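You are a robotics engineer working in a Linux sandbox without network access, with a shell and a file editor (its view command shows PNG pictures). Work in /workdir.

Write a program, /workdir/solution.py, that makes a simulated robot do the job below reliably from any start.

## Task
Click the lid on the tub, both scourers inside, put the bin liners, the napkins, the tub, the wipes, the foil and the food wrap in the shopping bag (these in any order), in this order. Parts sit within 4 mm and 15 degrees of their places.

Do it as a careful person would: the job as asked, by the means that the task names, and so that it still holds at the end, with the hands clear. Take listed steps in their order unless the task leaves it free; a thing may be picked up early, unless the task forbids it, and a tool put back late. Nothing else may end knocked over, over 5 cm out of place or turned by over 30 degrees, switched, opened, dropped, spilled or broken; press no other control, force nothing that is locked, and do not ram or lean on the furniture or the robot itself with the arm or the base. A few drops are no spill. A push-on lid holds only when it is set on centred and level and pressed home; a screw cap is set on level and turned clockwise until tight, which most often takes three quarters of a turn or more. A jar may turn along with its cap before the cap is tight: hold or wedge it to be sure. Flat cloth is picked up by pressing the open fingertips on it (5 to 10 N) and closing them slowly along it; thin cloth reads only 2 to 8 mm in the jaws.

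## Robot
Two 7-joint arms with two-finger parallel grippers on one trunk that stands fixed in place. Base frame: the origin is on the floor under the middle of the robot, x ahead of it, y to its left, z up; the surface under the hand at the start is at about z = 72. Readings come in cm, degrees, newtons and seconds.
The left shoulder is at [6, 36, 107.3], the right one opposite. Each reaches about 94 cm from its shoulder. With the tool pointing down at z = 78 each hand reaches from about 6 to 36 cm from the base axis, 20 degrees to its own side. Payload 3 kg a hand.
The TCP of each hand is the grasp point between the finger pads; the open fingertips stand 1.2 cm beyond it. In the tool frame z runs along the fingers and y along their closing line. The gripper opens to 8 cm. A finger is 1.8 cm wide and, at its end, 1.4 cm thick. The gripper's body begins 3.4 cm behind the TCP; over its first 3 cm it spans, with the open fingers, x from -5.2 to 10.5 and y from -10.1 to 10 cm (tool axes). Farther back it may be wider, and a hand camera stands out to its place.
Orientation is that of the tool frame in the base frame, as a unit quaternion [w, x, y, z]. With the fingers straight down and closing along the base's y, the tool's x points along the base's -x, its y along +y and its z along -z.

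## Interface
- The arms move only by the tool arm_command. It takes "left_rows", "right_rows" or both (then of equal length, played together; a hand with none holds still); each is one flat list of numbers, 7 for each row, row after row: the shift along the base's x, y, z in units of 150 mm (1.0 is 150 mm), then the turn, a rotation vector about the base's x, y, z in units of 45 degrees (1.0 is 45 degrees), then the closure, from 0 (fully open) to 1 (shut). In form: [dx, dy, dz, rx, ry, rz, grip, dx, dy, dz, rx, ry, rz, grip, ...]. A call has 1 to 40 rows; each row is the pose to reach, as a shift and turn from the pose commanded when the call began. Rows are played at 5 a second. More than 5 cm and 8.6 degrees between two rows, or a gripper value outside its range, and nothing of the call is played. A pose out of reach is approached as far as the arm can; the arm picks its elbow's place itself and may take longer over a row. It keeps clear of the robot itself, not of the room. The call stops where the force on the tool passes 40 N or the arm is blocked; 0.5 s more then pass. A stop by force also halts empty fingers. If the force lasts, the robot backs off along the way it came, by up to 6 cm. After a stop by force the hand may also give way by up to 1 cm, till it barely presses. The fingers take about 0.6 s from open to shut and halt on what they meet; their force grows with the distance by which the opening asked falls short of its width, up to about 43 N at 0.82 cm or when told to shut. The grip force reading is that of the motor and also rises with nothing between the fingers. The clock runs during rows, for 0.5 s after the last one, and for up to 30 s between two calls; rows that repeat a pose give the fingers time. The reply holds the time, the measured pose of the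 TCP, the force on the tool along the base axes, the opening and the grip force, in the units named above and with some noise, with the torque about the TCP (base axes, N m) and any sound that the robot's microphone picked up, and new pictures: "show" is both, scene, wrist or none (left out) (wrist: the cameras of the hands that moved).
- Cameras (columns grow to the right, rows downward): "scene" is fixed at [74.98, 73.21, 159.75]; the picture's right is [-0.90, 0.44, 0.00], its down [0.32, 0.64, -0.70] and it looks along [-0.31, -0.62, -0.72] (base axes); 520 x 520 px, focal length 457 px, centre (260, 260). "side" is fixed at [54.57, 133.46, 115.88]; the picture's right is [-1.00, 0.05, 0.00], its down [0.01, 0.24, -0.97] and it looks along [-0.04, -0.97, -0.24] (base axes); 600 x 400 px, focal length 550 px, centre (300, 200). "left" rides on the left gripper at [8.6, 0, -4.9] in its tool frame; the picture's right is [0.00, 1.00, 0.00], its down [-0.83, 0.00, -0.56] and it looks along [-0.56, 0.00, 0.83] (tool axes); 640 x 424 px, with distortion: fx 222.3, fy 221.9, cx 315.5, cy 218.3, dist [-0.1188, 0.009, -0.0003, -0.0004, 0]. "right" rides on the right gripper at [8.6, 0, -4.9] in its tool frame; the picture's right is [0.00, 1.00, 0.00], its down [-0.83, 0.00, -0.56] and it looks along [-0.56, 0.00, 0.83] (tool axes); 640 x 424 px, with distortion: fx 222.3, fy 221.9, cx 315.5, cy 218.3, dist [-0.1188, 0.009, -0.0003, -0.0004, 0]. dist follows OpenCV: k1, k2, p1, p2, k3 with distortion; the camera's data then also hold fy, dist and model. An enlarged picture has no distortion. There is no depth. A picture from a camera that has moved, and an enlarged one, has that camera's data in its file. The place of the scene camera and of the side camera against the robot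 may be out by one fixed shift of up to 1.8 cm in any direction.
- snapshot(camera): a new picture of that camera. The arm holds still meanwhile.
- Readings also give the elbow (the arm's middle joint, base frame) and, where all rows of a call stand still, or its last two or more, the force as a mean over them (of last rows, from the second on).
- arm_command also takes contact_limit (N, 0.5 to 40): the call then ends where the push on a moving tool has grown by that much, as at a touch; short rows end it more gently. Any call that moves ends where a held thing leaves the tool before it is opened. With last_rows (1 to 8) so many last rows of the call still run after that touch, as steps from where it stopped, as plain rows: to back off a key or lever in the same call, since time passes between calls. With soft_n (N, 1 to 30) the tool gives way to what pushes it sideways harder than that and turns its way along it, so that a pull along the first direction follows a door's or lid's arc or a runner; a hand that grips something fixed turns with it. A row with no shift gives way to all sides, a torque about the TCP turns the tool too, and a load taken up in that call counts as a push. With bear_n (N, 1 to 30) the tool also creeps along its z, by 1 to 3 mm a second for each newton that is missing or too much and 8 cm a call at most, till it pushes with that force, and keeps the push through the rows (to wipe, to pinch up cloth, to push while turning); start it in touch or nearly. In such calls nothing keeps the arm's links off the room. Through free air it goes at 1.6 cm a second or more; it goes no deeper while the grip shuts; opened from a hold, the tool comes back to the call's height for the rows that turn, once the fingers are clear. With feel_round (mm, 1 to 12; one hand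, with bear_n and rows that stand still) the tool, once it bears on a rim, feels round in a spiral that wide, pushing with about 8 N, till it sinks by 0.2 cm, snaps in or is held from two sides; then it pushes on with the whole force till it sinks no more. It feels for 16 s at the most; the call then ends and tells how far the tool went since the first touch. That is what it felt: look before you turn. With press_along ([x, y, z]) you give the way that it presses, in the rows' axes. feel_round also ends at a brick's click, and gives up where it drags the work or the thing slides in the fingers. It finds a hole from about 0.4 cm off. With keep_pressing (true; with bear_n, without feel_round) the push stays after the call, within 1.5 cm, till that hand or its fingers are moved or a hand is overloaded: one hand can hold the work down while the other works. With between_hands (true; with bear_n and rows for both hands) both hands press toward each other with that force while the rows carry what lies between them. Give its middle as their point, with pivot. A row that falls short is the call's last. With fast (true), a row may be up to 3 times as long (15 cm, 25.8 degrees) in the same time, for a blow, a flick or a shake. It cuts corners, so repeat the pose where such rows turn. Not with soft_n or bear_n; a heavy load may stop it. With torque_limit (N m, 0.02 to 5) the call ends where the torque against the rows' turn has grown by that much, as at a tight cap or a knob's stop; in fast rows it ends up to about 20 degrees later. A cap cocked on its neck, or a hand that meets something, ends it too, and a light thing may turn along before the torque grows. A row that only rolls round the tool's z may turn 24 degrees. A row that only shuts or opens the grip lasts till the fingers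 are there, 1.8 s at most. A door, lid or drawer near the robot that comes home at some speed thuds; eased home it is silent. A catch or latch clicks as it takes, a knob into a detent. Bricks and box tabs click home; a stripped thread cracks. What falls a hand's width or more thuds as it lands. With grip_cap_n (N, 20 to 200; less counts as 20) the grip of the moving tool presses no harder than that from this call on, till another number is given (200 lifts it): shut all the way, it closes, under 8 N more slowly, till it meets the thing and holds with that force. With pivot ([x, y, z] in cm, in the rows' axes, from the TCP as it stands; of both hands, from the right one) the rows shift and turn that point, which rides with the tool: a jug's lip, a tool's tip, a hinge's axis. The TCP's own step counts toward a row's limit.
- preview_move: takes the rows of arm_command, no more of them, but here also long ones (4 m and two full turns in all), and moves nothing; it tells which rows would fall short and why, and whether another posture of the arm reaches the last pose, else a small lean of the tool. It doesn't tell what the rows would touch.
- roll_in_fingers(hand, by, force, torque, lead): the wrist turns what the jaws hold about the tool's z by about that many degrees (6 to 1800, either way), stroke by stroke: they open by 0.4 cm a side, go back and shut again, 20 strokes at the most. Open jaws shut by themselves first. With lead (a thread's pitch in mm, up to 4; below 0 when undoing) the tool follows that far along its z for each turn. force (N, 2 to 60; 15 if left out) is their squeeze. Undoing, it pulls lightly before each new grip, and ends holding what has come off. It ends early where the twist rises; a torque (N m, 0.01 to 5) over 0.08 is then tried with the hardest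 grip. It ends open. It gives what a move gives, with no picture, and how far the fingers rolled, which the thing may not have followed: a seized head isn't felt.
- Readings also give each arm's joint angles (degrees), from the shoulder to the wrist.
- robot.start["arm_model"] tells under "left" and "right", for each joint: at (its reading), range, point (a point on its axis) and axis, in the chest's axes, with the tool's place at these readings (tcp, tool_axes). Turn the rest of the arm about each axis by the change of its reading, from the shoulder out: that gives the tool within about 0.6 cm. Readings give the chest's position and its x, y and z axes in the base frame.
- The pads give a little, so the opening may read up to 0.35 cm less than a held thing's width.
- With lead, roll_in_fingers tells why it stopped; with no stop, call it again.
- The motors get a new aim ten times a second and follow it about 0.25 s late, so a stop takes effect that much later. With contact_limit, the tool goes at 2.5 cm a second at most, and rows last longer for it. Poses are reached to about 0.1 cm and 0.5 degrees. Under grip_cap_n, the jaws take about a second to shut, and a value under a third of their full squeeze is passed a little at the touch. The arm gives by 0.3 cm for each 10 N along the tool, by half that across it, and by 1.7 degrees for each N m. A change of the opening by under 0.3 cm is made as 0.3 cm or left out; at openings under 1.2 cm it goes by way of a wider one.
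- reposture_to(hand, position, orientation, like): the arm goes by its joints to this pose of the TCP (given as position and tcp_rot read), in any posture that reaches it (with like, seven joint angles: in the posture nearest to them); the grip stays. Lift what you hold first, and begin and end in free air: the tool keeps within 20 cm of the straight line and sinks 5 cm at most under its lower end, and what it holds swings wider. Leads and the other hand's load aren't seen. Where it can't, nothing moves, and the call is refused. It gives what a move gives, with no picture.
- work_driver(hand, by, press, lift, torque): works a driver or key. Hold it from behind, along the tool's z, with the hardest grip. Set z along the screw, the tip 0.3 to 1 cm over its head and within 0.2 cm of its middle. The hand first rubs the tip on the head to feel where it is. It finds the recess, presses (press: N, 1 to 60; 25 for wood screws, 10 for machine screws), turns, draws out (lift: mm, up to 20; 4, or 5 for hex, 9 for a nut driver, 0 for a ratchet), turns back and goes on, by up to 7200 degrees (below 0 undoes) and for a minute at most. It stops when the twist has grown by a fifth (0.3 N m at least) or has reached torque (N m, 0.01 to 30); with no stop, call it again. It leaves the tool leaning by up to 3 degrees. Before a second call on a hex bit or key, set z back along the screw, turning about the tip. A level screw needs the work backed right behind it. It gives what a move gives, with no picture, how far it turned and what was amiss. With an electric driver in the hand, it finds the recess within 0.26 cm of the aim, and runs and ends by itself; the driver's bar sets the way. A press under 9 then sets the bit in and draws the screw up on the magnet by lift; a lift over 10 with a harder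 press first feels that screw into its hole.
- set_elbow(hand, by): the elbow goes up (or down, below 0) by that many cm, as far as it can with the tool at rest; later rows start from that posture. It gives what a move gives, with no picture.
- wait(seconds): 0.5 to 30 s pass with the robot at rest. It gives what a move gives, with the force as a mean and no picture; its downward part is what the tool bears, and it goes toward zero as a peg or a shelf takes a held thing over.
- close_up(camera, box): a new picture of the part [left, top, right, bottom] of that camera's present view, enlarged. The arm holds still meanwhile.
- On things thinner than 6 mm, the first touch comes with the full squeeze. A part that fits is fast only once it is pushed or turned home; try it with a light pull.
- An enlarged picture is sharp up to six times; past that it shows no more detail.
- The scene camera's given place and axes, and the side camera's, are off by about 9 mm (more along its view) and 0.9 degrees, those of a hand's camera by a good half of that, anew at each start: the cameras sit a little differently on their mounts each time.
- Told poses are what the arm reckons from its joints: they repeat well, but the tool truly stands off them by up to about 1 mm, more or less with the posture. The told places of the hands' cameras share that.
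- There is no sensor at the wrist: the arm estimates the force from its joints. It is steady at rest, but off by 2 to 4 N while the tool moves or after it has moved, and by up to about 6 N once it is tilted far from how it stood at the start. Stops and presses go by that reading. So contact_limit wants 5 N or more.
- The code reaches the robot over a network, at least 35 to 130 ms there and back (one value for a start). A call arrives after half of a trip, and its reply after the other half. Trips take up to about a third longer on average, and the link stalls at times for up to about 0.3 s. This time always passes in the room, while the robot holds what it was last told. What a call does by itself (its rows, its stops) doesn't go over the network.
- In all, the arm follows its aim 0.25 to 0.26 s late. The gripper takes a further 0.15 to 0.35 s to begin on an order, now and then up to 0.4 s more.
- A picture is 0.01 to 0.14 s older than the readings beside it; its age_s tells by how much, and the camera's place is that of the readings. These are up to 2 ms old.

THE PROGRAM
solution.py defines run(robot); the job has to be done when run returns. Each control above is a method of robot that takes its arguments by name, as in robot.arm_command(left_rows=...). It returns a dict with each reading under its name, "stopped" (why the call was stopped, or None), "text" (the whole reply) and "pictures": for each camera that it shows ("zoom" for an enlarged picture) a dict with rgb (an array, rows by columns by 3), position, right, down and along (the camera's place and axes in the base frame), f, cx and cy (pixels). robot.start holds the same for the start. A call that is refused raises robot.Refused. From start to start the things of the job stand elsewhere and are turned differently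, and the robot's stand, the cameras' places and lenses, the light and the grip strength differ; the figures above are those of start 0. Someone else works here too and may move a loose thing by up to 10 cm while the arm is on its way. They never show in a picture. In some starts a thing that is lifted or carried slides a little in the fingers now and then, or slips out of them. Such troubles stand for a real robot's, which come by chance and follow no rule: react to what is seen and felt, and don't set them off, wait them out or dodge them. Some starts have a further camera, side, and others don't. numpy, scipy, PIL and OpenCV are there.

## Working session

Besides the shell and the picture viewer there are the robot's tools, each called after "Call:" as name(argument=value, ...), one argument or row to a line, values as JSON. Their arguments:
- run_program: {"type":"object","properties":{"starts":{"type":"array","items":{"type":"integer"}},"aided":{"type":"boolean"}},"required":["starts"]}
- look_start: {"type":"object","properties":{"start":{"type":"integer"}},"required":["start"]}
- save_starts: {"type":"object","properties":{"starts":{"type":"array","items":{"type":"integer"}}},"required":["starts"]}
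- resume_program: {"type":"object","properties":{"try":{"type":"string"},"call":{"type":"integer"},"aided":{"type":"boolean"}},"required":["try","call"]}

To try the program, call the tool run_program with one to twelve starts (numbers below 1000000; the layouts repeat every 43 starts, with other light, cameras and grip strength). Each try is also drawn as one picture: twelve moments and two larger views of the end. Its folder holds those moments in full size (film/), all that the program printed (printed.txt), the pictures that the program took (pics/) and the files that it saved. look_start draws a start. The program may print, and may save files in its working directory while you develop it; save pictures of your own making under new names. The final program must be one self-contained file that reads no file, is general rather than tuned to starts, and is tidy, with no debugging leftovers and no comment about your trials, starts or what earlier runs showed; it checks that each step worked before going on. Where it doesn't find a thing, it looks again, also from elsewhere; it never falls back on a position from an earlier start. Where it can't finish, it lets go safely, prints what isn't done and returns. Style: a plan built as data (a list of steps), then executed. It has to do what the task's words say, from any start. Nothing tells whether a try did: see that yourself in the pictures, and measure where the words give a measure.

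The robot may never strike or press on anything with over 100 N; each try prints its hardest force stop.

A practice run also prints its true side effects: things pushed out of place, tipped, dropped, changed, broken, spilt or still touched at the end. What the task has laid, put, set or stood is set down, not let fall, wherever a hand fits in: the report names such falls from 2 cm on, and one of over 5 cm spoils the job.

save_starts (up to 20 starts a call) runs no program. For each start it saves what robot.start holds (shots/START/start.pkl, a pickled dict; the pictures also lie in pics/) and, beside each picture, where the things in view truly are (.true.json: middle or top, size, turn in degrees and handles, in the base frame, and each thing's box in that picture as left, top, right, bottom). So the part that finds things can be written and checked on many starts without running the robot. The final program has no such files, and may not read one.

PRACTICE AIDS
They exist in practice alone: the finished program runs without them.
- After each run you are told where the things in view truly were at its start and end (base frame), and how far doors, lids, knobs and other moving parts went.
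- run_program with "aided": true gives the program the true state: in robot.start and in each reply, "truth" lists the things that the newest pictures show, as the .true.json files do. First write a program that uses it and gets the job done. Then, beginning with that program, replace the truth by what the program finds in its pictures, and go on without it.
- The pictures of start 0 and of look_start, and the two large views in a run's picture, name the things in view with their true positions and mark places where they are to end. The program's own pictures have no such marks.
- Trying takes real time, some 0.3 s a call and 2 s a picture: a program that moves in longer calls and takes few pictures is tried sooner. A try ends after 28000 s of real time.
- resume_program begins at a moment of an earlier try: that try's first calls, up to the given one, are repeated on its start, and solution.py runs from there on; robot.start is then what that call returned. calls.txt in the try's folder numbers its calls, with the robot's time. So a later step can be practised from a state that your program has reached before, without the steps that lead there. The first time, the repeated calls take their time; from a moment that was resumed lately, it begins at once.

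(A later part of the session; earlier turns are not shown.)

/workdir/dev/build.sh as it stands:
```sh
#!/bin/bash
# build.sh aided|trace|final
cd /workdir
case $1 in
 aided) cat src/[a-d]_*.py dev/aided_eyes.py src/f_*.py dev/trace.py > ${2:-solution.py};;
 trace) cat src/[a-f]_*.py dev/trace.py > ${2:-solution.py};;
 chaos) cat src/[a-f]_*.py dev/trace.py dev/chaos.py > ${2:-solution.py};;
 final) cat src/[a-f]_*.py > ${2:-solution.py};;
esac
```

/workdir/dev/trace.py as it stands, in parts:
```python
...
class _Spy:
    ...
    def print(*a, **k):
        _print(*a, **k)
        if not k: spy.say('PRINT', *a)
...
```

View /workdir/runs/071_start37/film.png

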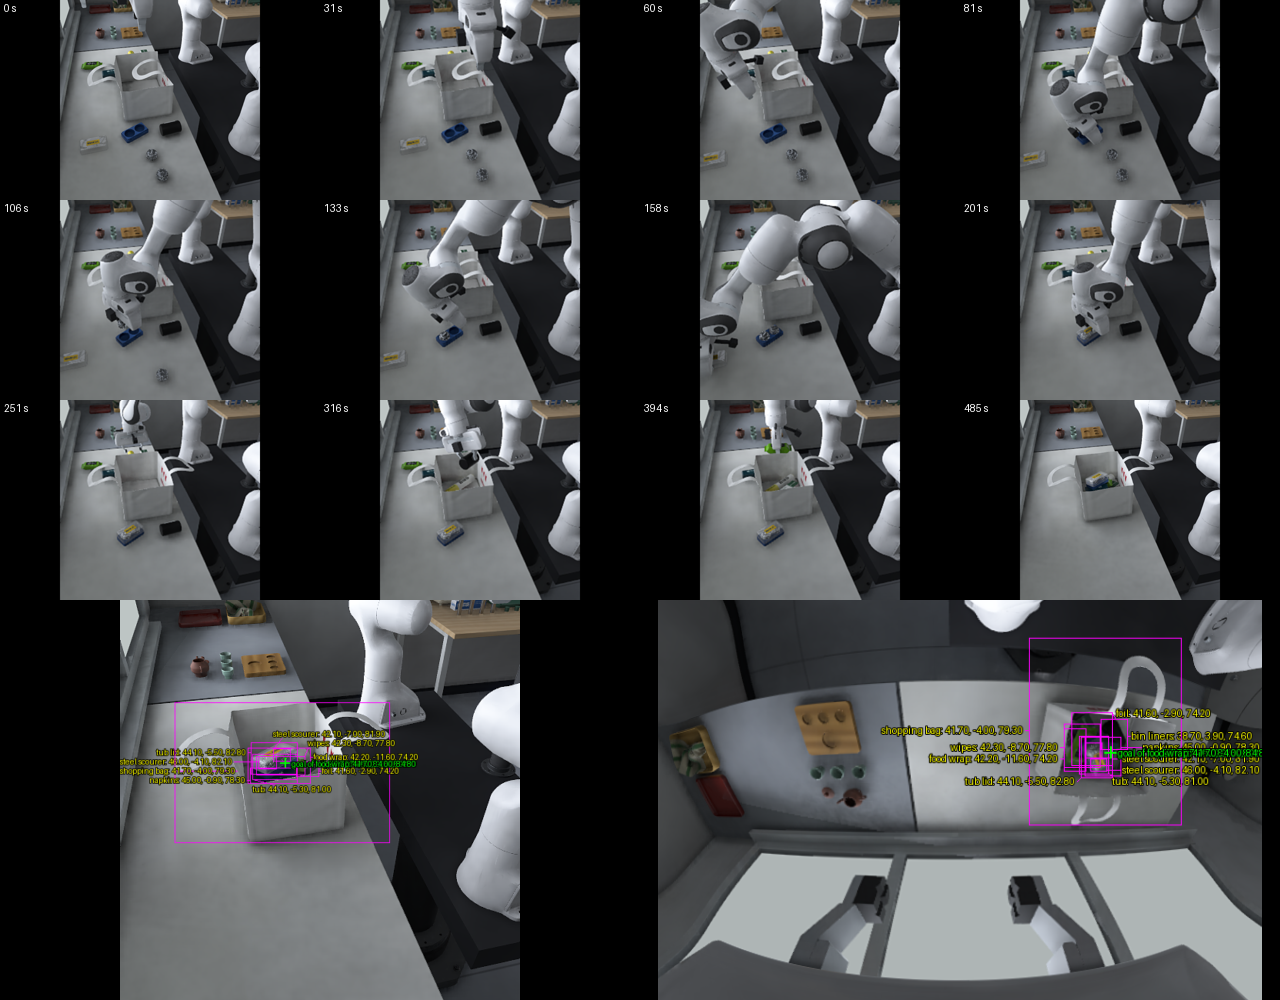

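View /workdir/runs/071_start35/film.png

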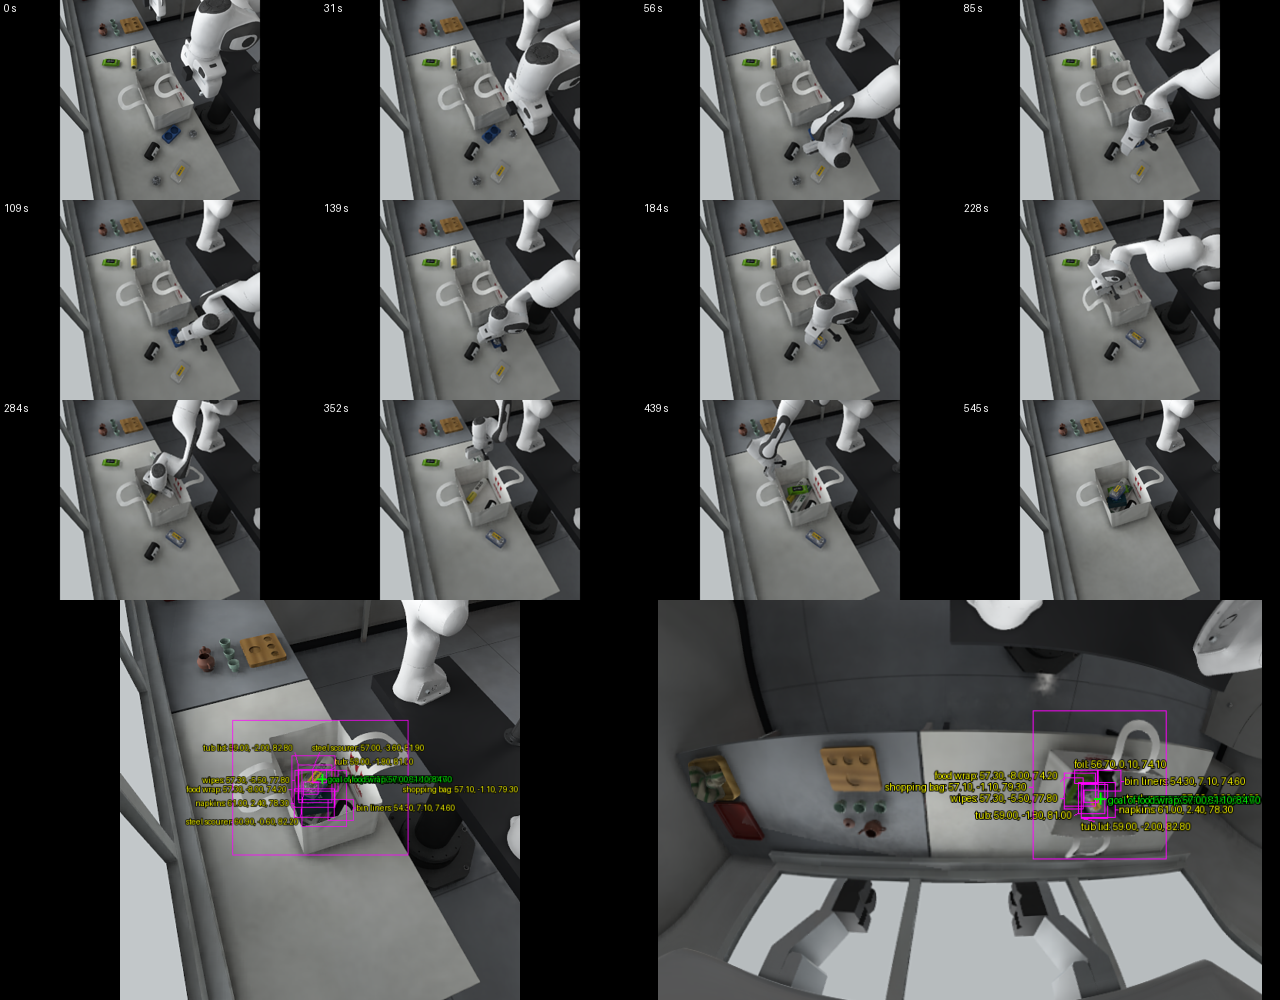

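View /tmp/a.png

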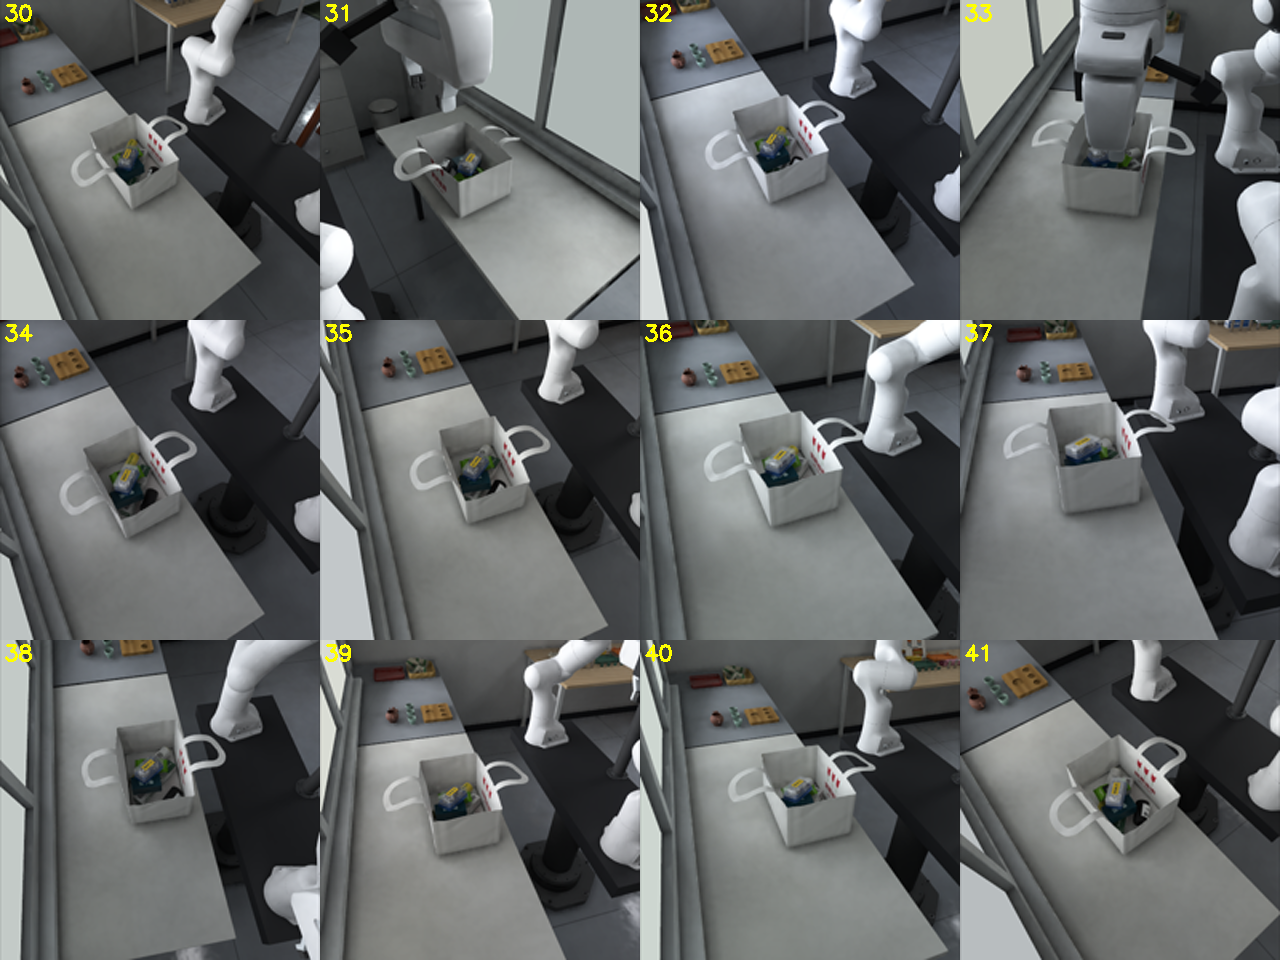

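```bash
cd /workdir; python3 - <<'E'
import cv2,numpy as np,glob
F=sorted(glob.glob('runs/071_start35/film/*')); print(F, cv2.imread(F[0]).shape)
L=[]
for f in F:
    x=cv2.imread(f); x=cv2.resize(x[140:400,140:400],(330,330),interpolation=cv2.INTER_CUBIC)
    for y in range(30,330,60): cv2.line(x,(0,y),(330,y),(0,200,0),1)
    cv2.putText(x,f.split('/')[-1],(4,20),0,.6,(0,255,255),1); L.append(x)
cv2.imwrite('/tmp/b.png',np.vstack([np.hstack(L[i:i+4]) for i in (0,4,8)]))
E
head -5 runs/071_start35/calls.txt | cut -c1-200; grep -i "stop\|heard" runs/071_start3[57]/calls.txt | cut -c1-220 | head -20
```

```text
['runs/071_start35/film/00_0s.png', 'runs/071_start35/film/01_31s.png', 'runs/071_start35/film/02_56s.png', 'runs/071_start35/film/03_85s.png', 'runs/071_start35/film/04_109s.png', 'runs/071_start35/film/05_139s.png', 'runs/071_start35/film/06_184s.png', 'runs/071_start35/film/07_228s.png', 'runs/071_start35/film/08_284s.png', 'runs/071_start35/film/09_352s.png', 'runs/071_start35/film/10_439s.png', 'runs/071_start35/film/11_545s.png'] (400, 640, 3)
1 2.7 s preview_move
2 5.3 s arm_command
3 7.2 s arm_command
4 7.3 s snapshot
5 10.9 s preview_move
```

View /tmp/b.png

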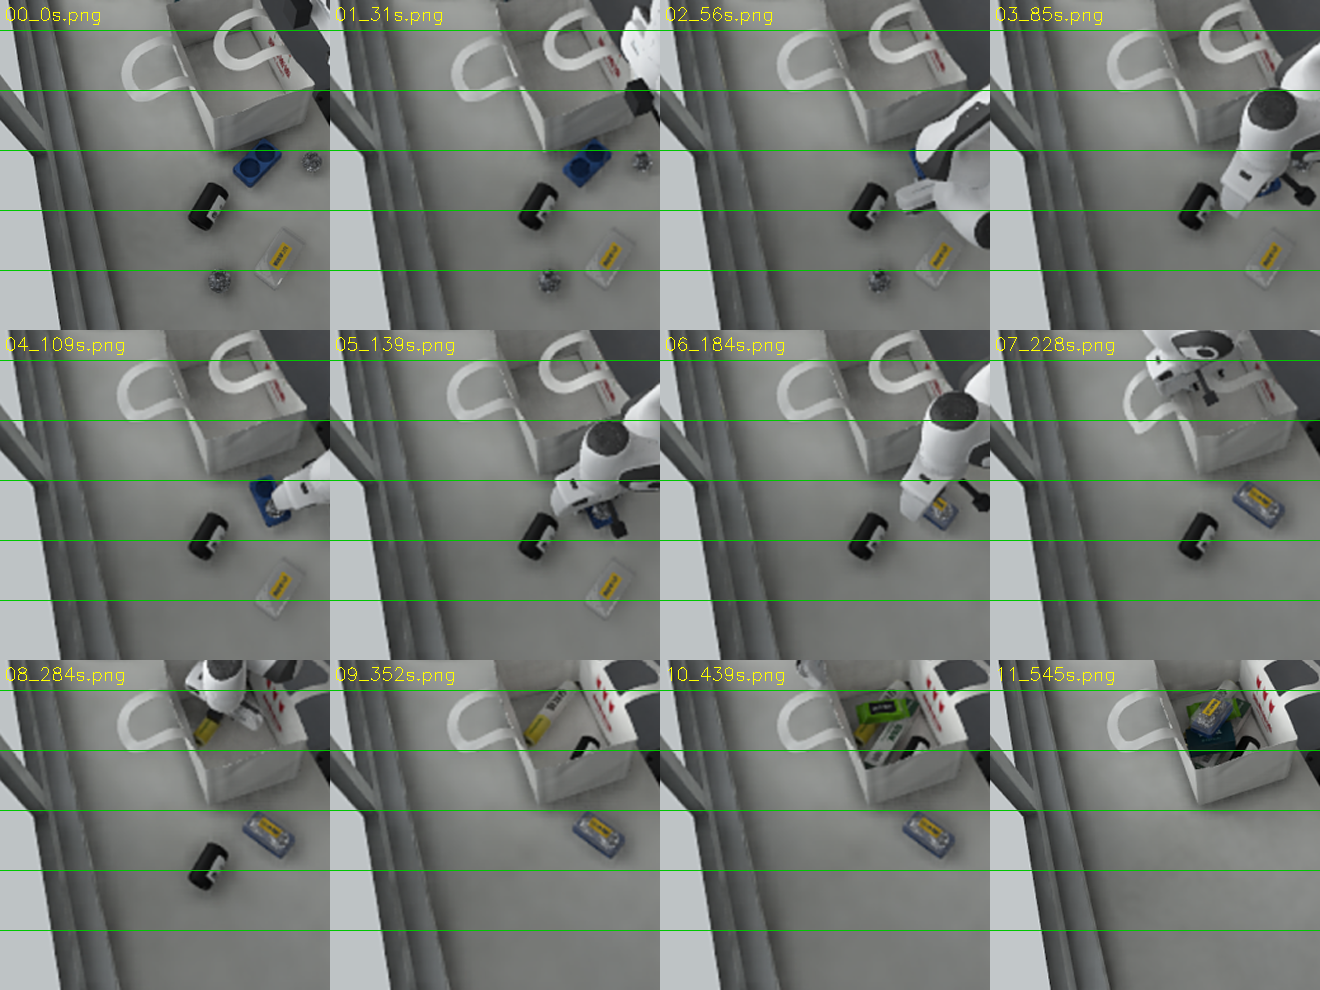

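Call:
run_program(
  starts=[42,5001,12345,23456,34567,45678,56789,67890,78901,89012,90123,424242],
  aided=false,
)

```text
start 42: the program ran to its end; ended at 485 s after 375 calls; force stops 0; side effects: none; picture: runs/072_start42/film.png
truly, at the start (base frame, cm): tub middle [51.4, 20.2, 73.0], turned 162.0 degrees; steel scourer middle [59.3, 41.6, 73.7], turned -138.0 degrees; steel scourer middle [49.6, 32.3, 73.7], turned -78.0 degrees; tub lid middle [62.7, 29.4, 73.4], turned 179.0 degrees; bin liners middle [73.2, 17.3, 74.6], turned 119.0 degrees; shopping bag middle [57.4, -4.0, 79.2]; napkins middle [79.6, -26.5, 74.1], turned 100.0 degrees; wipes middle [70.6, -47.5, 73.6], turned -76.0 degrees; foil middle [45.9, -38.5, 74.1], turned -95.0 degrees; food wrap middle [56.3, -38.4, 74.1], turned -177.0 degrees
truly, at the end (base frame, cm): tub middle [56.1, -5.6, 80.9], turned 45.0 degrees; steel scourer middle [54.4, -7.5, 81.8], turned 174.0 degrees; steel scourer middle [57.8, -4.0, 82.2], turned -124.0 degrees; tub lid middle [56.1, -5.8, 82.7], turned 45.0 degrees; bin liners middle [53.6, 4.2, 74.6], turned -47.0 degrees; shopping bag middle [56.8, -3.8, 79.3]; napkins middle [59.6, -0.4, 78.3]; wipes middle [57.3, -8.7, 77.8]; foil middle [56.7, -2.8, 74.1], turned -138.0 degrees; food wrap middle [57.6, -11.3, 74.2], turned -51.0 degrees
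Done.

start 5001: the program ran to its end; ended at 496 s after 391 calls; force stops 0; side effects: none; picture: runs/072_start5001/film.png
truly, at the start (base frame, cm): tub middle [55.5, 19.7, 73.0], turned -29.0 degrees; steel scourer middle [41.7, 16.4, 73.7], turned 20.0 degrees; steel scourer middle [56.0, 39.9, 73.7], turned -85.0 degrees; tub lid middle [45.2, 33.5, 73.4], turned -9.0 degrees; bin liners middle [75.2, 20.1, 74.6], turned -157.0 degrees; shopping bag middle [52.4, -4.0, 79.2]; napkins middle [67.8, -33.1, 74.1], turned -118.0 degrees; wipes middle [65.3, -49.1, 73.6], turned 130.0 degrees; foil middle [42.1, -40.0, 74.1], turned -93.0 degrees; food wrap middle [52.5, -39.9, 74.1], turned -167.0 degrees
truly, at the end (base frame, cm): tub middle [53.6, -4.6, 81.0], turned 40.0 degrees; steel scourer middle [55.4, -3.3, 82.2], turned 164.0 degrees; steel scourer middle [51.7, -6.5, 81.9], turned -16.0 degrees; tub lid middle [53.6, -4.8, 82.8], turned 40.0 degrees; bin liners middle [48.9, 4.0, 74.6], turned -47.0 degrees; shopping bag middle [51.7, -4.0, 79.3]; napkins middle [55.6, -0.5, 78.3]; wipes middle [52.2, -8.6, 77.8]; foil middle [51.7, -3.0, 74.2], turned -138.0 degrees; food wrap middle [52.4, -10.6, 74.2], turned -51.0 degrees
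Setback: the left hand stopped: stopped in row 6 (left hand): the held thing left the tool; the commanded pose is now the measured one
Setback: the right hand stopped: stopped in row 6 (right hand): the held thing left the tool; the commanded pose is now the measured one
Done.

start 12345: the program ran to its end; ended at 486 s after 362 calls; force stops 0; side effects: none; picture: runs/072_start12345/film.png
truly, at the start (base frame, cm): tub middle [55.8, 50.6, 73.0], turned -84.0 degrees; steel scourer middle [49.6, 40.9, 73.7], turned 81.0 degrees; steel scourer middle [62.9, 31.6, 73.7], turned 46.0 degrees; tub lid middle [75.4, 38.5, 73.4], turned 140.0 degrees; bin liners middle [89.0, 30.6, 74.6], turned -171.0 degrees; shopping bag middle [62.4, 6.0, 79.2]; napkins middle [70.4, -21.5, 74.1], turned -71.0 degrees; wipes middle [81.6, -22.3, 73.6], turned 168.0 degrees; foil middle [51.3, -33.9, 74.1], turned -91.0 degrees; food wrap middle [57.8, -30.5, 74.1], turned 1.0 degrees
truly, at the end (base frame, cm): tub middle [68.0, 8.7, 76.7], turned 27.0 degrees; steel scourer middle [70.1, 10.5, 76.2], turned 122.0 degrees; steel scourer middle [66.0, 8.5, 78.4], turned 170.0 degrees; tub lid middle [68.1, 10.0, 78.0], turned -153.0 degrees; bin liners middle [58.3, 14.9, 74.6], turned 135.0 degrees; shopping bag middle [62.1, 6.2, 79.3]; napkins middle [57.9, 18.2, 78.3]; wipes middle [61.7, 2.9, 77.8]; foil middle [60.4, 8.6, 74.1], turned -136.0 degrees; food wrap middle [61.3, 0.7, 74.1], turned 126.0 degrees
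Setback: no hand can take the napkins to its place
Setback: no hand can take the napkins to its place
Set down in the bag, but not to be made out there: the closed tub
Done.

start 23456: the program ran to its end; ended at 509 s after 386 calls; force stops 0; side effects: none; picture: runs/072_start23456/film.png
truly, at the start (base frame, cm): tub middle [63.0, 14.9, 73.0], turned 81.0 degrees; steel scourer middle [38.3, 36.1, 73.7], turned 53.0 degrees; steel scourer middle [47.0, 22.2, 73.7], turned -112.0 degrees; tub lid middle [51.1, 42.1, 73.4], turned -163.0 degrees; bin liners middle [68.1, 30.4, 74.6], turned -114.0 degrees; shopping bag middle [47.4, 1.0, 79.2]; napkins middle [72.6, -14.9, 74.1], turned -153.0 degrees; wipes middle [54.7, -42.8, 73.6], turned -175.0 degrees; foil middle [38.8, -30.2, 74.1], turned -87.0 degrees; food wrap middle [45.5, -28.2, 74.1], turned 179.0 degrees
truly, at the end (base frame, cm): tub middle [48.1, 0.6, 81.1], turned 43.0 degrees; steel scourer middle [46.4, -1.4, 81.9], turned 100.0 degrees; steel scourer middle [49.9, 2.0, 82.2], turned 23.0 degrees; tub lid middle [48.1, 0.4, 82.9], turned -137.0 degrees; bin liners middle [43.5, 9.0, 74.6], turned -46.0 degrees; shopping bag middle [46.5, 1.3, 79.3]; napkins middle [50.2, 5.0, 78.3]; wipes middle [47.4, -3.1, 77.8]; foil middle [46.2, 2.7, 74.2], turned -139.0 degrees; food wrap middle [47.5, -5.6, 74.2], turned 129.0 degrees
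Done.

start 34567: the program ran to its end; ended at 616 s after 426 calls; force stops 0; side effects: none; picture: runs/072_start34567/film.png
truly, at the start (base frame, cm): tub middle [43.1, 12.1, 73.0], turned 23.0 degrees; steel scourer middle [57.8, 3.0, 73.7], turned 45.0 degrees; steel scourer middle [30.3, 13.7, 73.7], turned -59.0 degrees; tub lid middle [56.5, 27.0, 73.4], turned 38.0 degrees; bin liners middle [77.0, 5.7, 74.6], turned -172.0 degrees; shopping bag middle [42.4, -14.0, 79.2]; napkins middle [71.2, -36.4, 74.1], turned 43.0 degrees; wipes middle [53.4, -60.5, 73.6], turned 73.0 degrees; foil middle [29.8, -49.8, 74.1], turned -93.0 degrees; food wrap middle [43.1, -44.5, 74.1], turned -146.0 degrees
truly, at the end (base frame, cm): tub middle [43.9, -14.9, 81.0], turned -141.0 degrees; steel scourer middle [45.7, -13.6, 82.2], turned -130.0 degrees; steel scourer middle [42.0, -16.7, 81.9], turned 97.0 degrees; tub lid middle [43.9, -15.1, 82.8], turned 39.0 degrees; bin liners middle [77.0, 5.7, 74.6], turned -172.0 degrees; shopping bag middle [41.7, -13.9, 79.3]; napkins middle [45.7, -10.6, 78.2]; wipes middle [42.3, -18.6, 77.8]; foil middle [41.6, -12.1, 74.2], turned -135.0 degrees; food wrap middle [43.2, -19.8, 74.2], turned -51.0 degrees
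Setback: no hand can get at the bin liners
Setback: no hand can get at the bin liners
Setback: no hand can get at the bin liners
Setback: no hand can get at the bin liners
Setback: no hand can get at the bin liners
Setback: the foil slipped out
Setback: the right hand stopped: stopped in row 5 (right hand): the held thing left the tool; the commanded pose is now the measured one
Setback: the place of the wipes has changed
Not done: bag the bin liners

start 45678: the program ran to its end; ended at 531 s after 408 calls; force stops 0; side effects: none; picture: runs/072_start45678/film.png
truly, at the start (base frame, cm): tub middle [69.3, 23.3, 73.0], turned -108.0 degrees; steel scourer middle [50.6, 34.2, 73.7], turned 61.0 degrees; steel scourer middle [52.4, 19.6, 73.7], turned 50.0 degrees; tub lid middle [64.0, 38.0, 73.4], turned -130.0 degrees; bin liners middle [80.4, 18.5, 74.6], turned 107.0 degrees; shopping bag middle [62.4, -4.0, 79.2]; napkins middle [85.0, -24.5, 74.1], turned 144.0 degrees; wipes middle [84.2, -50.7, 73.6], turned 31.0 degrees; foil middle [52.6, -41.1, 74.1], turned -95.0 degrees; food wrap middle [60.5, -41.2, 74.1], turned -174.0 degrees
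truly, at the end (base frame, cm): tub middle [62.9, -3.7, 81.2], turned -136.0 degrees; steel scourer middle [61.2, -5.7, 82.0], turned 54.0 degrees; steel scourer middle [64.7, -2.2, 82.4], turned -23.0 degrees; tub lid middle [62.9, -3.9, 83.1], turned -136.0 degrees; bin liners middle [59.1, 4.2, 74.6], turned -47.0 degrees; shopping bag middle [61.2, -3.4, 79.3]; napkins middle [65.8, -0.6, 78.3]; wipes middle [61.8, -8.1, 77.8]; foil middle [61.2, -2.8, 74.1], turned -138.0 degrees; food wrap middle [62.3, -10.8, 74.2], turned 128.0 degrees
Done.

start 56789: the program ran to its end; ended at 493 s after 386 calls; force stops 0; side effects: none; picture: runs/072_start56789/film.png
truly, at the start (base frame, cm): tub middle [75.5, 35.6, 73.0], turned 65.0 degrees; steel scourer middle [61.4, 48.3, 73.7], turned -36.0 degrees; steel scourer middle [51.0, 27.5, 73.7], turned -69.0 degrees; tub lid middle [71.4, 18.3, 73.4], turned -80.0 degrees; bin liners middle [44.9, 46.7, 74.6], turned 144.0 degrees; shopping bag middle [52.4, 6.0, 79.2]; napkins middle [62.2, -26.2, 74.1], turned -128.0 degrees; wipes middle [64.3, -41.8, 73.6], turned 85.0 degrees; foil middle [41.0, -21.8, 74.1], turned 79.0 degrees; food wrap middle [51.5, -26.7, 74.1], turned -178.0 degrees
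truly, at the end (base frame, cm): tub middle [53.4, 4.6, 81.0], turned 40.0 degrees; steel scourer middle [55.2, 5.9, 82.3], turned 6.0 degrees; steel scourer middle [51.5, 2.8, 81.9], turned -115.0 degrees; tub lid middle [53.4, 4.4, 82.8], turned -140.0 degrees; bin liners middle [49.7, 13.2, 74.6], turned -47.0 degrees; shopping bag middle [51.7, 6.1, 79.3]; napkins middle [56.2, 8.4, 78.2]; wipes middle [52.3, 1.4, 77.8]; foil middle [51.6, 7.2, 74.1], turned 42.0 degrees; food wrap middle [52.4, -0.9, 74.2], turned 129.0 degrees
Done.

start 67890: the program ran to its end; ended at 480 s after 363 calls; force stops 0; side effects: none; picture: runs/072_start67890/film.png
truly, at the start (base frame, cm): tub middle [52.5, -6.0, 73.0], turned -51.0 degrees; steel scourer middle [40.8, -5.4, 73.7], turned 83.0 degrees; steel scourer middle [64.3, 12.0, 73.7], turned -10.0 degrees; tub lid middle [40.9, 13.5, 73.4], turned 9.0 degrees; bin liners middle [64.7, -9.2, 74.6], turned -34.0 degrees; shopping bag middle [47.5, -29.0, 79.2]; napkins middle [71.1, -38.8, 74.1], turned 73.0 degrees; wipes middle [58.8, -78.7, 73.6], turned 7.0 degrees; foil middle [36.3, -65.8, 74.1], turned -94.0 degrees; food wrap middle [45.0, -68.1, 74.1], turned -173.0 degrees
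truly, at the end (base frame, cm): tub middle [48.9, -30.5, 81.1], turned 38.0 degrees; steel scourer middle [50.7, -29.2, 82.3], turned -176.0 degrees; steel scourer middle [47.0, -32.2, 81.9], turned 94.0 degrees; tub lid middle [48.9, -30.7, 82.9], turned 38.0 degrees; bin liners middle [43.8, -20.9, 74.6], turned 134.0 degrees; shopping bag middle [46.7, -29.0, 79.3]; napkins middle [50.6, -26.9, 78.3]; wipes middle [47.3, -34.3, 77.8]; foil middle [46.8, -28.3, 74.2], turned -139.0 degrees; food wrap middle [47.6, -36.2, 74.2], turned 128.0 degrees
Done.

start 78901: the program ran to its end; ended at 500 s after 388 calls; force stops 0; side effects: none; picture: runs/072_start78901/film.png
truly, at the start (base frame, cm): tub middle [67.6, 39.8, 73.0], turned -93.0 degrees; steel scourer middle [46.0, 38.8, 73.7], turned 109.0 degrees; steel scourer middle [45.7, 30.1, 73.7], turned 59.0 degrees; tub lid middle [49.6, 49.3, 73.4], turned 92.0 degrees; bin liners middle [66.4, 28.1, 74.6], turned 88.0 degrees; shopping bag middle [57.4, 6.0, 79.2]; napkins middle [76.5, -8.3, 74.1], turned 171.0 degrees; wipes middle [79.4, -31.2, 73.6], turned -91.0 degrees; foil middle [48.6, -34.2, 74.1], turned -88.0 degrees; food wrap middle [60.6, -28.8, 74.1], turned 174.0 degrees
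truly, at the end (base frame, cm): tub middle [58.8, 5.4, 81.0], turned 41.0 degrees; steel scourer middle [57.0, 3.5, 81.9], turned -59.0 degrees; steel scourer middle [60.6, 6.8, 82.2], turned 162.0 degrees; tub lid middle [58.9, 5.2, 82.8], turned -139.0 degrees; bin liners middle [53.8, 14.4, 74.6], turned -46.0 degrees; shopping bag middle [56.7, 6.1, 79.3]; napkins middle [60.1, 9.6, 78.3]; wipes middle [57.5, 1.4, 77.8]; foil middle [56.9, 7.0, 74.1], turned -137.0 degrees; food wrap middle [57.6, -1.0, 74.2], turned 129.0 degrees
Done.

start 89012: the program ran to its end; ended at 508 s after 378 calls; force stops 0; side effects: none; picture: runs/072_start89012/film.png
truly, at the start (base frame, cm): tub middle [70.4, 36.3, 73.0], turned 23.0 degrees; steel scourer middle [56.0, 52.4, 73.7], turned -117.0 degrees; steel scourer middle [53.5, 36.6, 73.7], turned -57.0 degrees; tub lid middle [73.3, 48.0, 73.4], turned -12.0 degrees; bin liners middle [88.9, 19.5, 74.6], turned 162.0 degrees; shopping bag middle [62.4, 6.0, 79.2]; napkins middle [85.3, -22.7, 74.1], turned 36.0 degrees; wipes middle [84.5, -34.4, 73.6], turned -95.0 degrees; foil middle [51.1, -26.3, 74.1], turned -80.0 degrees; food wrap middle [63.4, -21.7, 74.1], turned 176.0 degrees
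truly, at the end (base frame, cm): tub middle [63.6, 5.5, 81.1], turned 42.0 degrees; steel scourer middle [61.8, 3.6, 82.0], turned -76.0 degrees; steel scourer middle [65.4, 6.9, 82.2], turned -43.0 degrees; tub lid middle [63.6, 5.3, 82.9], turned 42.0 degrees; bin liners middle [58.8, 14.1, 74.6], turned -46.0 degrees; shopping bag middle [61.7, 6.0, 79.3]; napkins middle [65.0, 9.5, 78.3]; wipes middle [62.3, 1.2, 77.8]; foil middle [61.7, 7.1, 74.1], turned -138.0 degrees; food wrap middle [62.2, -1.1, 74.2], turned 129.0 degrees
Done.

start 90123: the program ran to its end; ended at 1332 s after 935 calls; force stops 1, the hardest at 40 N; side effects: none; picture: runs/072_start90123/film.png
truly, at the start (base frame, cm): tub middle [43.1, 12.1, 73.0], turned 23.0 degrees; steel scourer middle [57.8, 2.9, 73.7], turned 45.0 degrees; steel scourer middle [30.3, 13.7, 73.7], turned -59.0 degrees; tub lid middle [56.5, 27.0, 73.4], turned 38.0 degrees; bin liners middle [77.0, 5.7, 74.6], turned -172.0 degrees; shopping bag middle [42.4, -14.0, 79.2]; napkins middle [71.2, -36.4, 74.1], turned 43.0 degrees; wipes middle [53.4, -60.5, 73.6], turned 73.0 degrees; foil middle [29.8, -49.8, 74.1], turned -93.0 degrees; food wrap middle [43.0, -44.5, 74.1], turned -146.0 degrees
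truly, at the end (base frame, cm): tub middle [39.8, -15.2, 77.7], turned -159.0 degrees; steel scourer middle [41.7, -13.7, 78.9], turned -169.0 degrees; steel scourer middle [37.2, -15.5, 78.1], turned 70.0 degrees; tub lid middle [39.3, -14.4, 79.2], turned -159.0 degrees; bin liners middle [77.0, 5.7, 74.6], turned -172.0 degrees; shopping bag middle [41.6, -14.1, 79.3]; napkins middle [44.1, -9.5, 74.1]; wipes middle [39.5, -17.5, 75.6]; foil middle [42.6, -50.2, 74.1], turned -95.0 degrees; food wrap middle [42.1, -21.3, 74.2], turned -50.0 degrees
Setback: no hand can get at the bin liners
Setback: no hand can get at the bin liners
Setback: no hand can get at the bin liners
Setback: no hand can get at the bin liners
Setback: no hand can get at the bin liners
Setback: the right hand stopped: stopped in row 6 (right hand): the held thing left the tool; the commanded pose is now the measured one
Setback: the place keeps changing
Setback: the fingers met something over the foil
Setback: no sign of the foil on the table
Setback: the place keeps changing
Set down in the bag, but not to be made out there: the closed tub
Not done: bag the bin liners; bag the foil

start 424242: the program ran to its end; ended at 428 s after 342 calls; force stops 0; side effects: none; picture: runs/072_start424242/film.png
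truly, at the start (base frame, cm): tub middle [55.8, 50.6, 73.0], turned -84.0 degrees; steel scourer middle [49.6, 40.9, 73.7], turned 81.0 degrees; steel scourer middle [62.9, 31.6, 73.7], turned 46.0 degrees; tub lid middle [75.4, 38.5, 73.4], turned 140.0 degrees; bin liners middle [89.0, 30.6, 74.6], turned -171.0 degrees; shopping bag middle [62.4, 6.0, 79.2]; napkins middle [70.4, -21.5, 74.1], turned -71.0 degrees; wipes middle [81.6, -22.3, 73.6], turned 168.0 degrees; foil middle [51.3, -33.9, 74.1], turned -91.0 degrees; food wrap middle [57.8, -30.5, 74.1], turned 1.0 degrees
truly, at the end (base frame, cm): tub middle [63.9, 4.6, 81.0], turned 36.0 degrees; steel scourer middle [65.9, 5.7, 82.2], turned 115.0 degrees; steel scourer middle [61.9, 2.9, 81.9], turned 172.0 degrees; tub lid middle [63.9, 4.4, 82.8], turned -145.0 degrees; bin liners middle [59.6, 13.4, 74.6], turned -46.0 degrees; shopping bag middle [61.8, 6.0, 79.3]; napkins middle [66.7, 8.4, 78.3]; wipes middle [62.3, 2.0, 77.8]; foil middle [61.0, 7.7, 74.1], turned -138.0 degrees; food wrap middle [61.8, 0.4, 74.2], turned 128.0 degrees
Done.
```

```bash
cd /workdir; cmp solution.py dev/fallback_070.py && echo same; ls runs | tail -14; cat dev/trace.py | head -80; cat dev/feas.py | head -40; cat dev/mock.py | head -30
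```

```text
same
071_start40
071_start41
072_start12345
072_start23456
072_start34567
072_start42
072_start424242
072_start45678
072_start5001
072_start56789
072_start67890
072_start78901
072_start89012
072_start90123


# ---- development only: log of calls, pictures and beliefs
import pickle as _pickle, time as _time
class _Spy:
    def __init__(s, robot):
        s._r = robot; s.start = robot.start; s.Refused = robot.Refused; s.n = 0; s.shots = []; s.log = open('log.txt', 'w'); s.t = 0; s.job = None
    def __getattr__(s, name):
        f = getattr(s._r, name)
        def call(**k):
            s.n += 1
            try: r = f(**k)
            except s.Refused as e:
                s.say('REFUSED', name, e); raise
            s.t = r.get('time', s.t)
            if name == 'arm_command':
                h = 'left' if 'left_rows' in k else 'right'
                extra = [x[:160] for x in r['text'].split('\n') if not x.startswith(('left_', 'right_', 'time', 'chest', 'truth', 'stops so', 'left joints', 'right joints')) and 'joints allow' not in x]
                s.say(h[0], len(k[h + '_rows']) // 7, r[h + '_position'], 'F', r[h + '_contact_force'], 'w', r[h + '_grip_width'], 'ff', r[h + '_finger_force'], 'q', [round(x) for x in r[h + '_joint angles']], {a: b for a, b in k.items() if 'rows' not in a and 'cap' not in a} or '', *extra)
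            elif name == 'reposture_to':
                s.say('REPOSTURE', k['hand'], r[k['hand'] + '_joint angles'], r['stopped'])
            elif name == 'preview_move':
                if 'fall short' in r['text']: s.say('preview', r['text'][:300].replace('\n', ' | '))
            elif name in ('snapshot', 'close_up'):
                j = s.job; h = k['camera']
                s.shots.append(dict(n=s.n, t=s.t, hand=h, truth=r.get('truth'), step=s.step, pose=dict(vars(j.arms.pose[h])), width=j.arms.width(h),
                    load=j.load and (j.load.name, dict(vars(j.load.grip))), seated=dict(j.world.seated), packed={n: dict(vars(j.world.from_bag(x))) for n, x in j.world.packed.items()},
                    loose={n: dict(vars(x)) for n, x in j.world.loose.items()}, bag=j.world.bag and dict(vars(j.world.bag)), cam={a: b for a, b in list(r['pictures'].values())[0].items() if a != 'rgb'}))
            return r
        return call
    def say(s, *a):
        print(f'#{s.n} t={s.t}', *a, file=s.log, flush=True)
_run, _attempt, _print, _observe = run, Job.attempt, print, Eyes.observe
def _attempt2(self, action, *arguments):
    spy = self.arms.robot; spy.job = self; spy.step = action.__name__ + ' ' + str(list(arguments)); spy.say('=====', spy.step)
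    return _attempt(self, action, *arguments)
Job.attempt = _attempt2
def _observe2(self, hand, load=None, picture=None):
    w = self.world; state = lambda: {**w.loose, **{'@' + n: x for n, x in w.packed.items()}, 'bag': w.bag, 'table': w.table}
    before = state(); dr = w.drooping; g = load and load.grip; t = _time.process_time(); r = _observe(self, hand, load, picture); spy = self.robot; out = []
    truth = (spy.shots[-1]['truth'] if not picture else None) or []
    for n, x in state().items():
        if x is before.get(n) or (x and before.get(n) and np.linalg.norm(x.centre - before[n].centre) < .05 and x.doubt == before[n].doubt): continue
        if n[0] == '@': x = w.from_bag(x)
        key = {'lid': 'tub lid', 'closed tub': 'tub', 'first scourer': 'steel scourer', 'second scourer': 'steel scourer', 'bag': 'shopping bag'}.get(n.strip('@'), n.strip('@'))
        e = min([np.linalg.norm((x.centre - q['centre'] + ([.7, 0, 0] if n == 'bag' else 0))[:2]) for q in truth if q['name'] == key], default=None)
        out.append(f"{n[:8]} " + ('LOST' if x.doubt == LOST else f"({x.centre[0]:.1f},{x.centre[1]:.1f},{x.yaw:.0f}) d{x.doubt:.2f}" + ('' if e is None else f" e{e:.2f}" + '!!' * bool(e > .5 + x.doubt))))
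    spy.say(f'seen {_time.process_time() - t:.1f}s', '; '.join(out), dict(w.seated) if not w.covered and w.seated else '', f'droop {w.drooping}' if w.drooping != dr else '', f'GRIP {g.along} -> {load.grip.along:.2f}' if load and load.grip is not g else '')
    if not picture:
        spy.shots[-1].update(mount=np.median(self.mountings[hand] or [np.zeros(4)], axis=0), table=w.table and dict(vars(w.table)), covered=w.covered); _pickle.dump(spy.shots, open('shots.pkl', 'wb'))
    return r
Eyes.observe = _observe2
def _moved(self, hand, name):
    known = self.world.loose[name]; f = self.look(hand).track(name, known); s = self.robot.shots[-1]
    s.update(mount=np.median(self.mountings[hand] or [np.zeros(4)], axis=0), table=dict(vars(self.world.table)), covered=self.world.covered)
    d = np.linalg.norm(f.solid.centre - known.centre)
    self.robot.say('LASTLOOK', name, f'| merit {f.merit:.2f} seen {f.seen:.2f} doubt {f.solid.doubt:.2f} shift {d:.2f}')
    return f.merit < POOR_MATCH or f.is_sure and d > 0.9
Eyes.has_moved = _moved
def _wrap(cls, name, fmt):
    f = getattr(cls, name)
    def g(self, *a, **k):
        t = _time.process_time(); r = f(self, *a, **k); self.arms.robot.say(name, f'{_time.process_time() - t:.1f}s', fmt(a, r)); return r
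    setattr(cls, name, g)
def _p(p): return f'{p.at.round(1)} y{p.yaw:.0f} p{p.pitch:.0f} r{p.roll:.0f}'
def _w(w): return w and f'{w.hand} c{w.cost:.1f} {_p(w.end)} o{w.opening:.1f} {w.grip and round(w.grip.along, 2)} step{(w.hover.at - w.end.at)[:2].round(1)}'
_wrap(Planner, 'transfer', lambda a, r: f'{a[0]} {_w(r)}')
_wrap(Planner, 'placement', lambda a, r: f'{a[0]} {_w(r)}')
_wrap(Planner, 'shove', lambda a, r: f'{a[0]} {r and _w(r[0])} {r and r[1].round(1)}')
_wrap(Planner, 'free_spots', lambda a, r: f'{a[0]} {a[2]} {len(r)}')
_wrap(Planner, 'handle_arc', lambda a, r: r and f'{r[0]} {_p(r[1][1])} {_p(r[1][-2])}')
_wrap(Planner, 'viewpoint', lambda a, r: r and f'{r[0]} {_p(r[1])}')
def run(robot):
    global print
    spy = _Spy(robot)
    def print(*a, **k):
        _print(*a, **k)
        if not k: spy.say('PRINT', *a)
    _run(spy)
    _print('end', spy.t)
import numpy as np, pickle
from truths import truth
from scipy.spatial.transform import Rotation as Rot
DOWN=np.diag([-1.,1,-1])
def rz(a): return Rot.from_euler('z',a,degrees=True).as_matrix()
def rv(v): return Rot.from_rotvec(np.array(v,float),degrees=True).as_matrix()
def grid(x,y,z,s=1.3):
    g=np.array(np.meshgrid(*[np.linspace(a,b,max(2,int(np.ceil((b-a)/s))+1)) for a,b in (x,y,z)])).reshape(3,-1).T
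    on=np.zeros(len(g),bool)
    for i,(a,b) in enumerate((x,y,z)): on|=(g[:,i]==a)|(g[:,i]==b)
    return g[on]
BODY=np.vstack([grid((-2,2),(-10.1,10.1),(-6,-3.4),2),grid((-2.8,2.8),(-10,10),(-11,-6),2.5),grid((-5.2,-3),(-1.8,1.8),(-9,-5),2),grid((7.3,10.5),(-1.3,1.3),(-8,-4.3),2),grid((-4,4),(-4,4),(-26,-11),3)])
FING=np.vstack([grid((-.9,.9),(4,5.4),(-.5,1.2)),grid((-1,1),(5,6.5),(-3.4,-.5))]); FING=np.vstack([FING,FING*[1,-1,1]])
def dist(P,box):
    c,yaw,h=box; q=np.abs((P-c)@rz(yaw))-h
    return (np.linalg.norm(np.maximum(q,0),axis=-1)+np.minimum(q.max(-1),0)).min()
def wrist(p,R,sh):
    f=p-21.04*R[:,2]-sh; e=f-R[:,2]*(f@R[:,2]); e/=np.linalg.norm(e); return np.linalg.norm(f-8.8*e)
SH={'L':np.array([6,36,107.3]),'R':np.array([6,-36,107.3])}
for s in range(30):
    T=truth(s); b=[t for t in T if t['name']=='shopping bag'][0]; bc=np.array([b['centre'][0]-.7,b['centre'][1],72])
    bag=[(bc+[0,0,9],0,np.array([11.5,16,9])),]; hd=[(bc+[18,0,16],0,np.array([6.5,7.2,2.5]))]
    wall=[(bc+[48.5,0,0],0,np.array([10,200,5])),(bc+[54,0,0],0,np.array([10,200,100]))]
    th=[]
    for t in T:
        if 'yaw' not in t: continue
        sz=np.array(t['size']); yaw=t['yaw']
        if t['name'] in('wipes','food wrap'): sz=sz[[1,0,2]]; yaw+=90
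        if t['name']=='bin liners': sz=sz[[2,0,1]]; yaw+=LOFF if (LOFF:=90) else 0
        th.append((t['name'],np.array(t['centre']),yaw,sz/2))
    out=[]
    for nm,c,yaw,h in th:
        best=None; others=[(c2,y2,h2) for n2,c2,y2,h2 in th if c2 is not c]
        for pitch,roll,skew in sorted([(p,r,k) for p in (0,-15,15,-30,30,-45,45) for r in (0,-12,12,-24,24) for k in (0,-12,12,-24,24)],key=lambda a:abs(a[0])+2*abs(a[1])+1.5*abs(a[2])):
          for fl in ((0,180) if nm!='steel scourer' else range(0,360,30)):
            for d in ([0] if nm=='steel scourer' else [0,-.5*h[0],.5*h[0]]):
                R=rz(yaw+fl+skew)@rv([roll,0,0])@rv([0,pitch,0])@DOWN
                p=c+rz(yaw)[:,0]*d; p[2]=max(73.7,72+2*h[2]-1.2)
                w=min((wrist(p,R,sh) for sh in SH.values() if wrist(p,R,sh)>18),default=99)
                if w>70: continue
# kinematic stand-in: checks the planner's choices on the saved layouts
import sys,os,pickle,importlib.util,numpy as np,time
sys.path.insert(0,'/workdir/dev')
from truths import truth
from scipy.spatial.transform import Rotation as Rot
os.system('/workdir/dev/build.sh aided /tmp/mock_sol.py')
sp=importlib.util.spec_from_file_location('ms','/tmp/mock_sol.py'); M=importlib.util.module_from_spec(sp); sys.modules['ms']=M; sp.loader.exec_module(M)
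class R:
    class Refused(Exception): pass
    def __init__(s,n):
        s.start=pickle.load(open(f'/workdir/shots/{n}/start.pkl','rb')); s.start['truth']=truth(n); s.r={k:v for k,v in s.start.items() if k not in('pictures','truth')}; s.r['text']='heard: snap'
    def preview_move(s,**k): return dict(text='ok')
    def snapshot(s,camera): return dict(truth=[],pictures={'a':{}})
    def arm_command(s,**k):
        h='left' if 'left_rows' in k else 'right'; rows=np.reshape(k[h+'_rows'],(-1,7)); assert len(rows)<=40
        pp=np.vstack([[0]*3,rows[:,:3]*15]); assert np.linalg.norm(np.diff(pp,axis=0),axis=1).max()<5
        rr=Rot.from_rotvec(np.vstack([[0]*3,rows[:,3:6]*45]),degrees=True); assert np.degrees((rr[1:]*rr[:-1].inv()).magnitude()).max()<8.6
        r=dict(s.r); r[h+'_position']=list((np.array(r[h+'_position'])+pp[-1]).round(2)); w,x,y,z=r[h+'_tcp_rot']
        x,y,z,w=(rr[-1]*Rot.from_quat([x,y,z,w])).as_quat(); r[h+'_tcp_rot']=[w,x,y,z]; r['time']=round(r['time']+.2*len(rows)+.6,1)
        if rows[-1,6]<1: r[h+'_grip_width']=8*(1-rows[-1,6])
        elif not s.spy.job.load:
            L=s.spy.job.world.loose.values(); t=min(L,key=lambda t:t.distance(r[h+'_position'])); r[h+'_grip_width']=t.size[1]-.1
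        r[h+'_position']=[float(v) for v in r[h+'_position']]; s.r=r; return r
for n in map(int,sys.argv[1:]):
    os.makedirs(f'/tmp/mock/{n}',exist_ok=True); os.chdir(f'/tmp/mock/{n}')
    r=R(n); I=M._Spy.__init__
    def init(s,rb,I=I): I(s,rb); rb.spy=s
    M._Spy.__init__=init; t=time.time(); print('--- start',n); M.run(r); M._Spy.__init__=I; print('cpu',round(time.time()-t,1))
```

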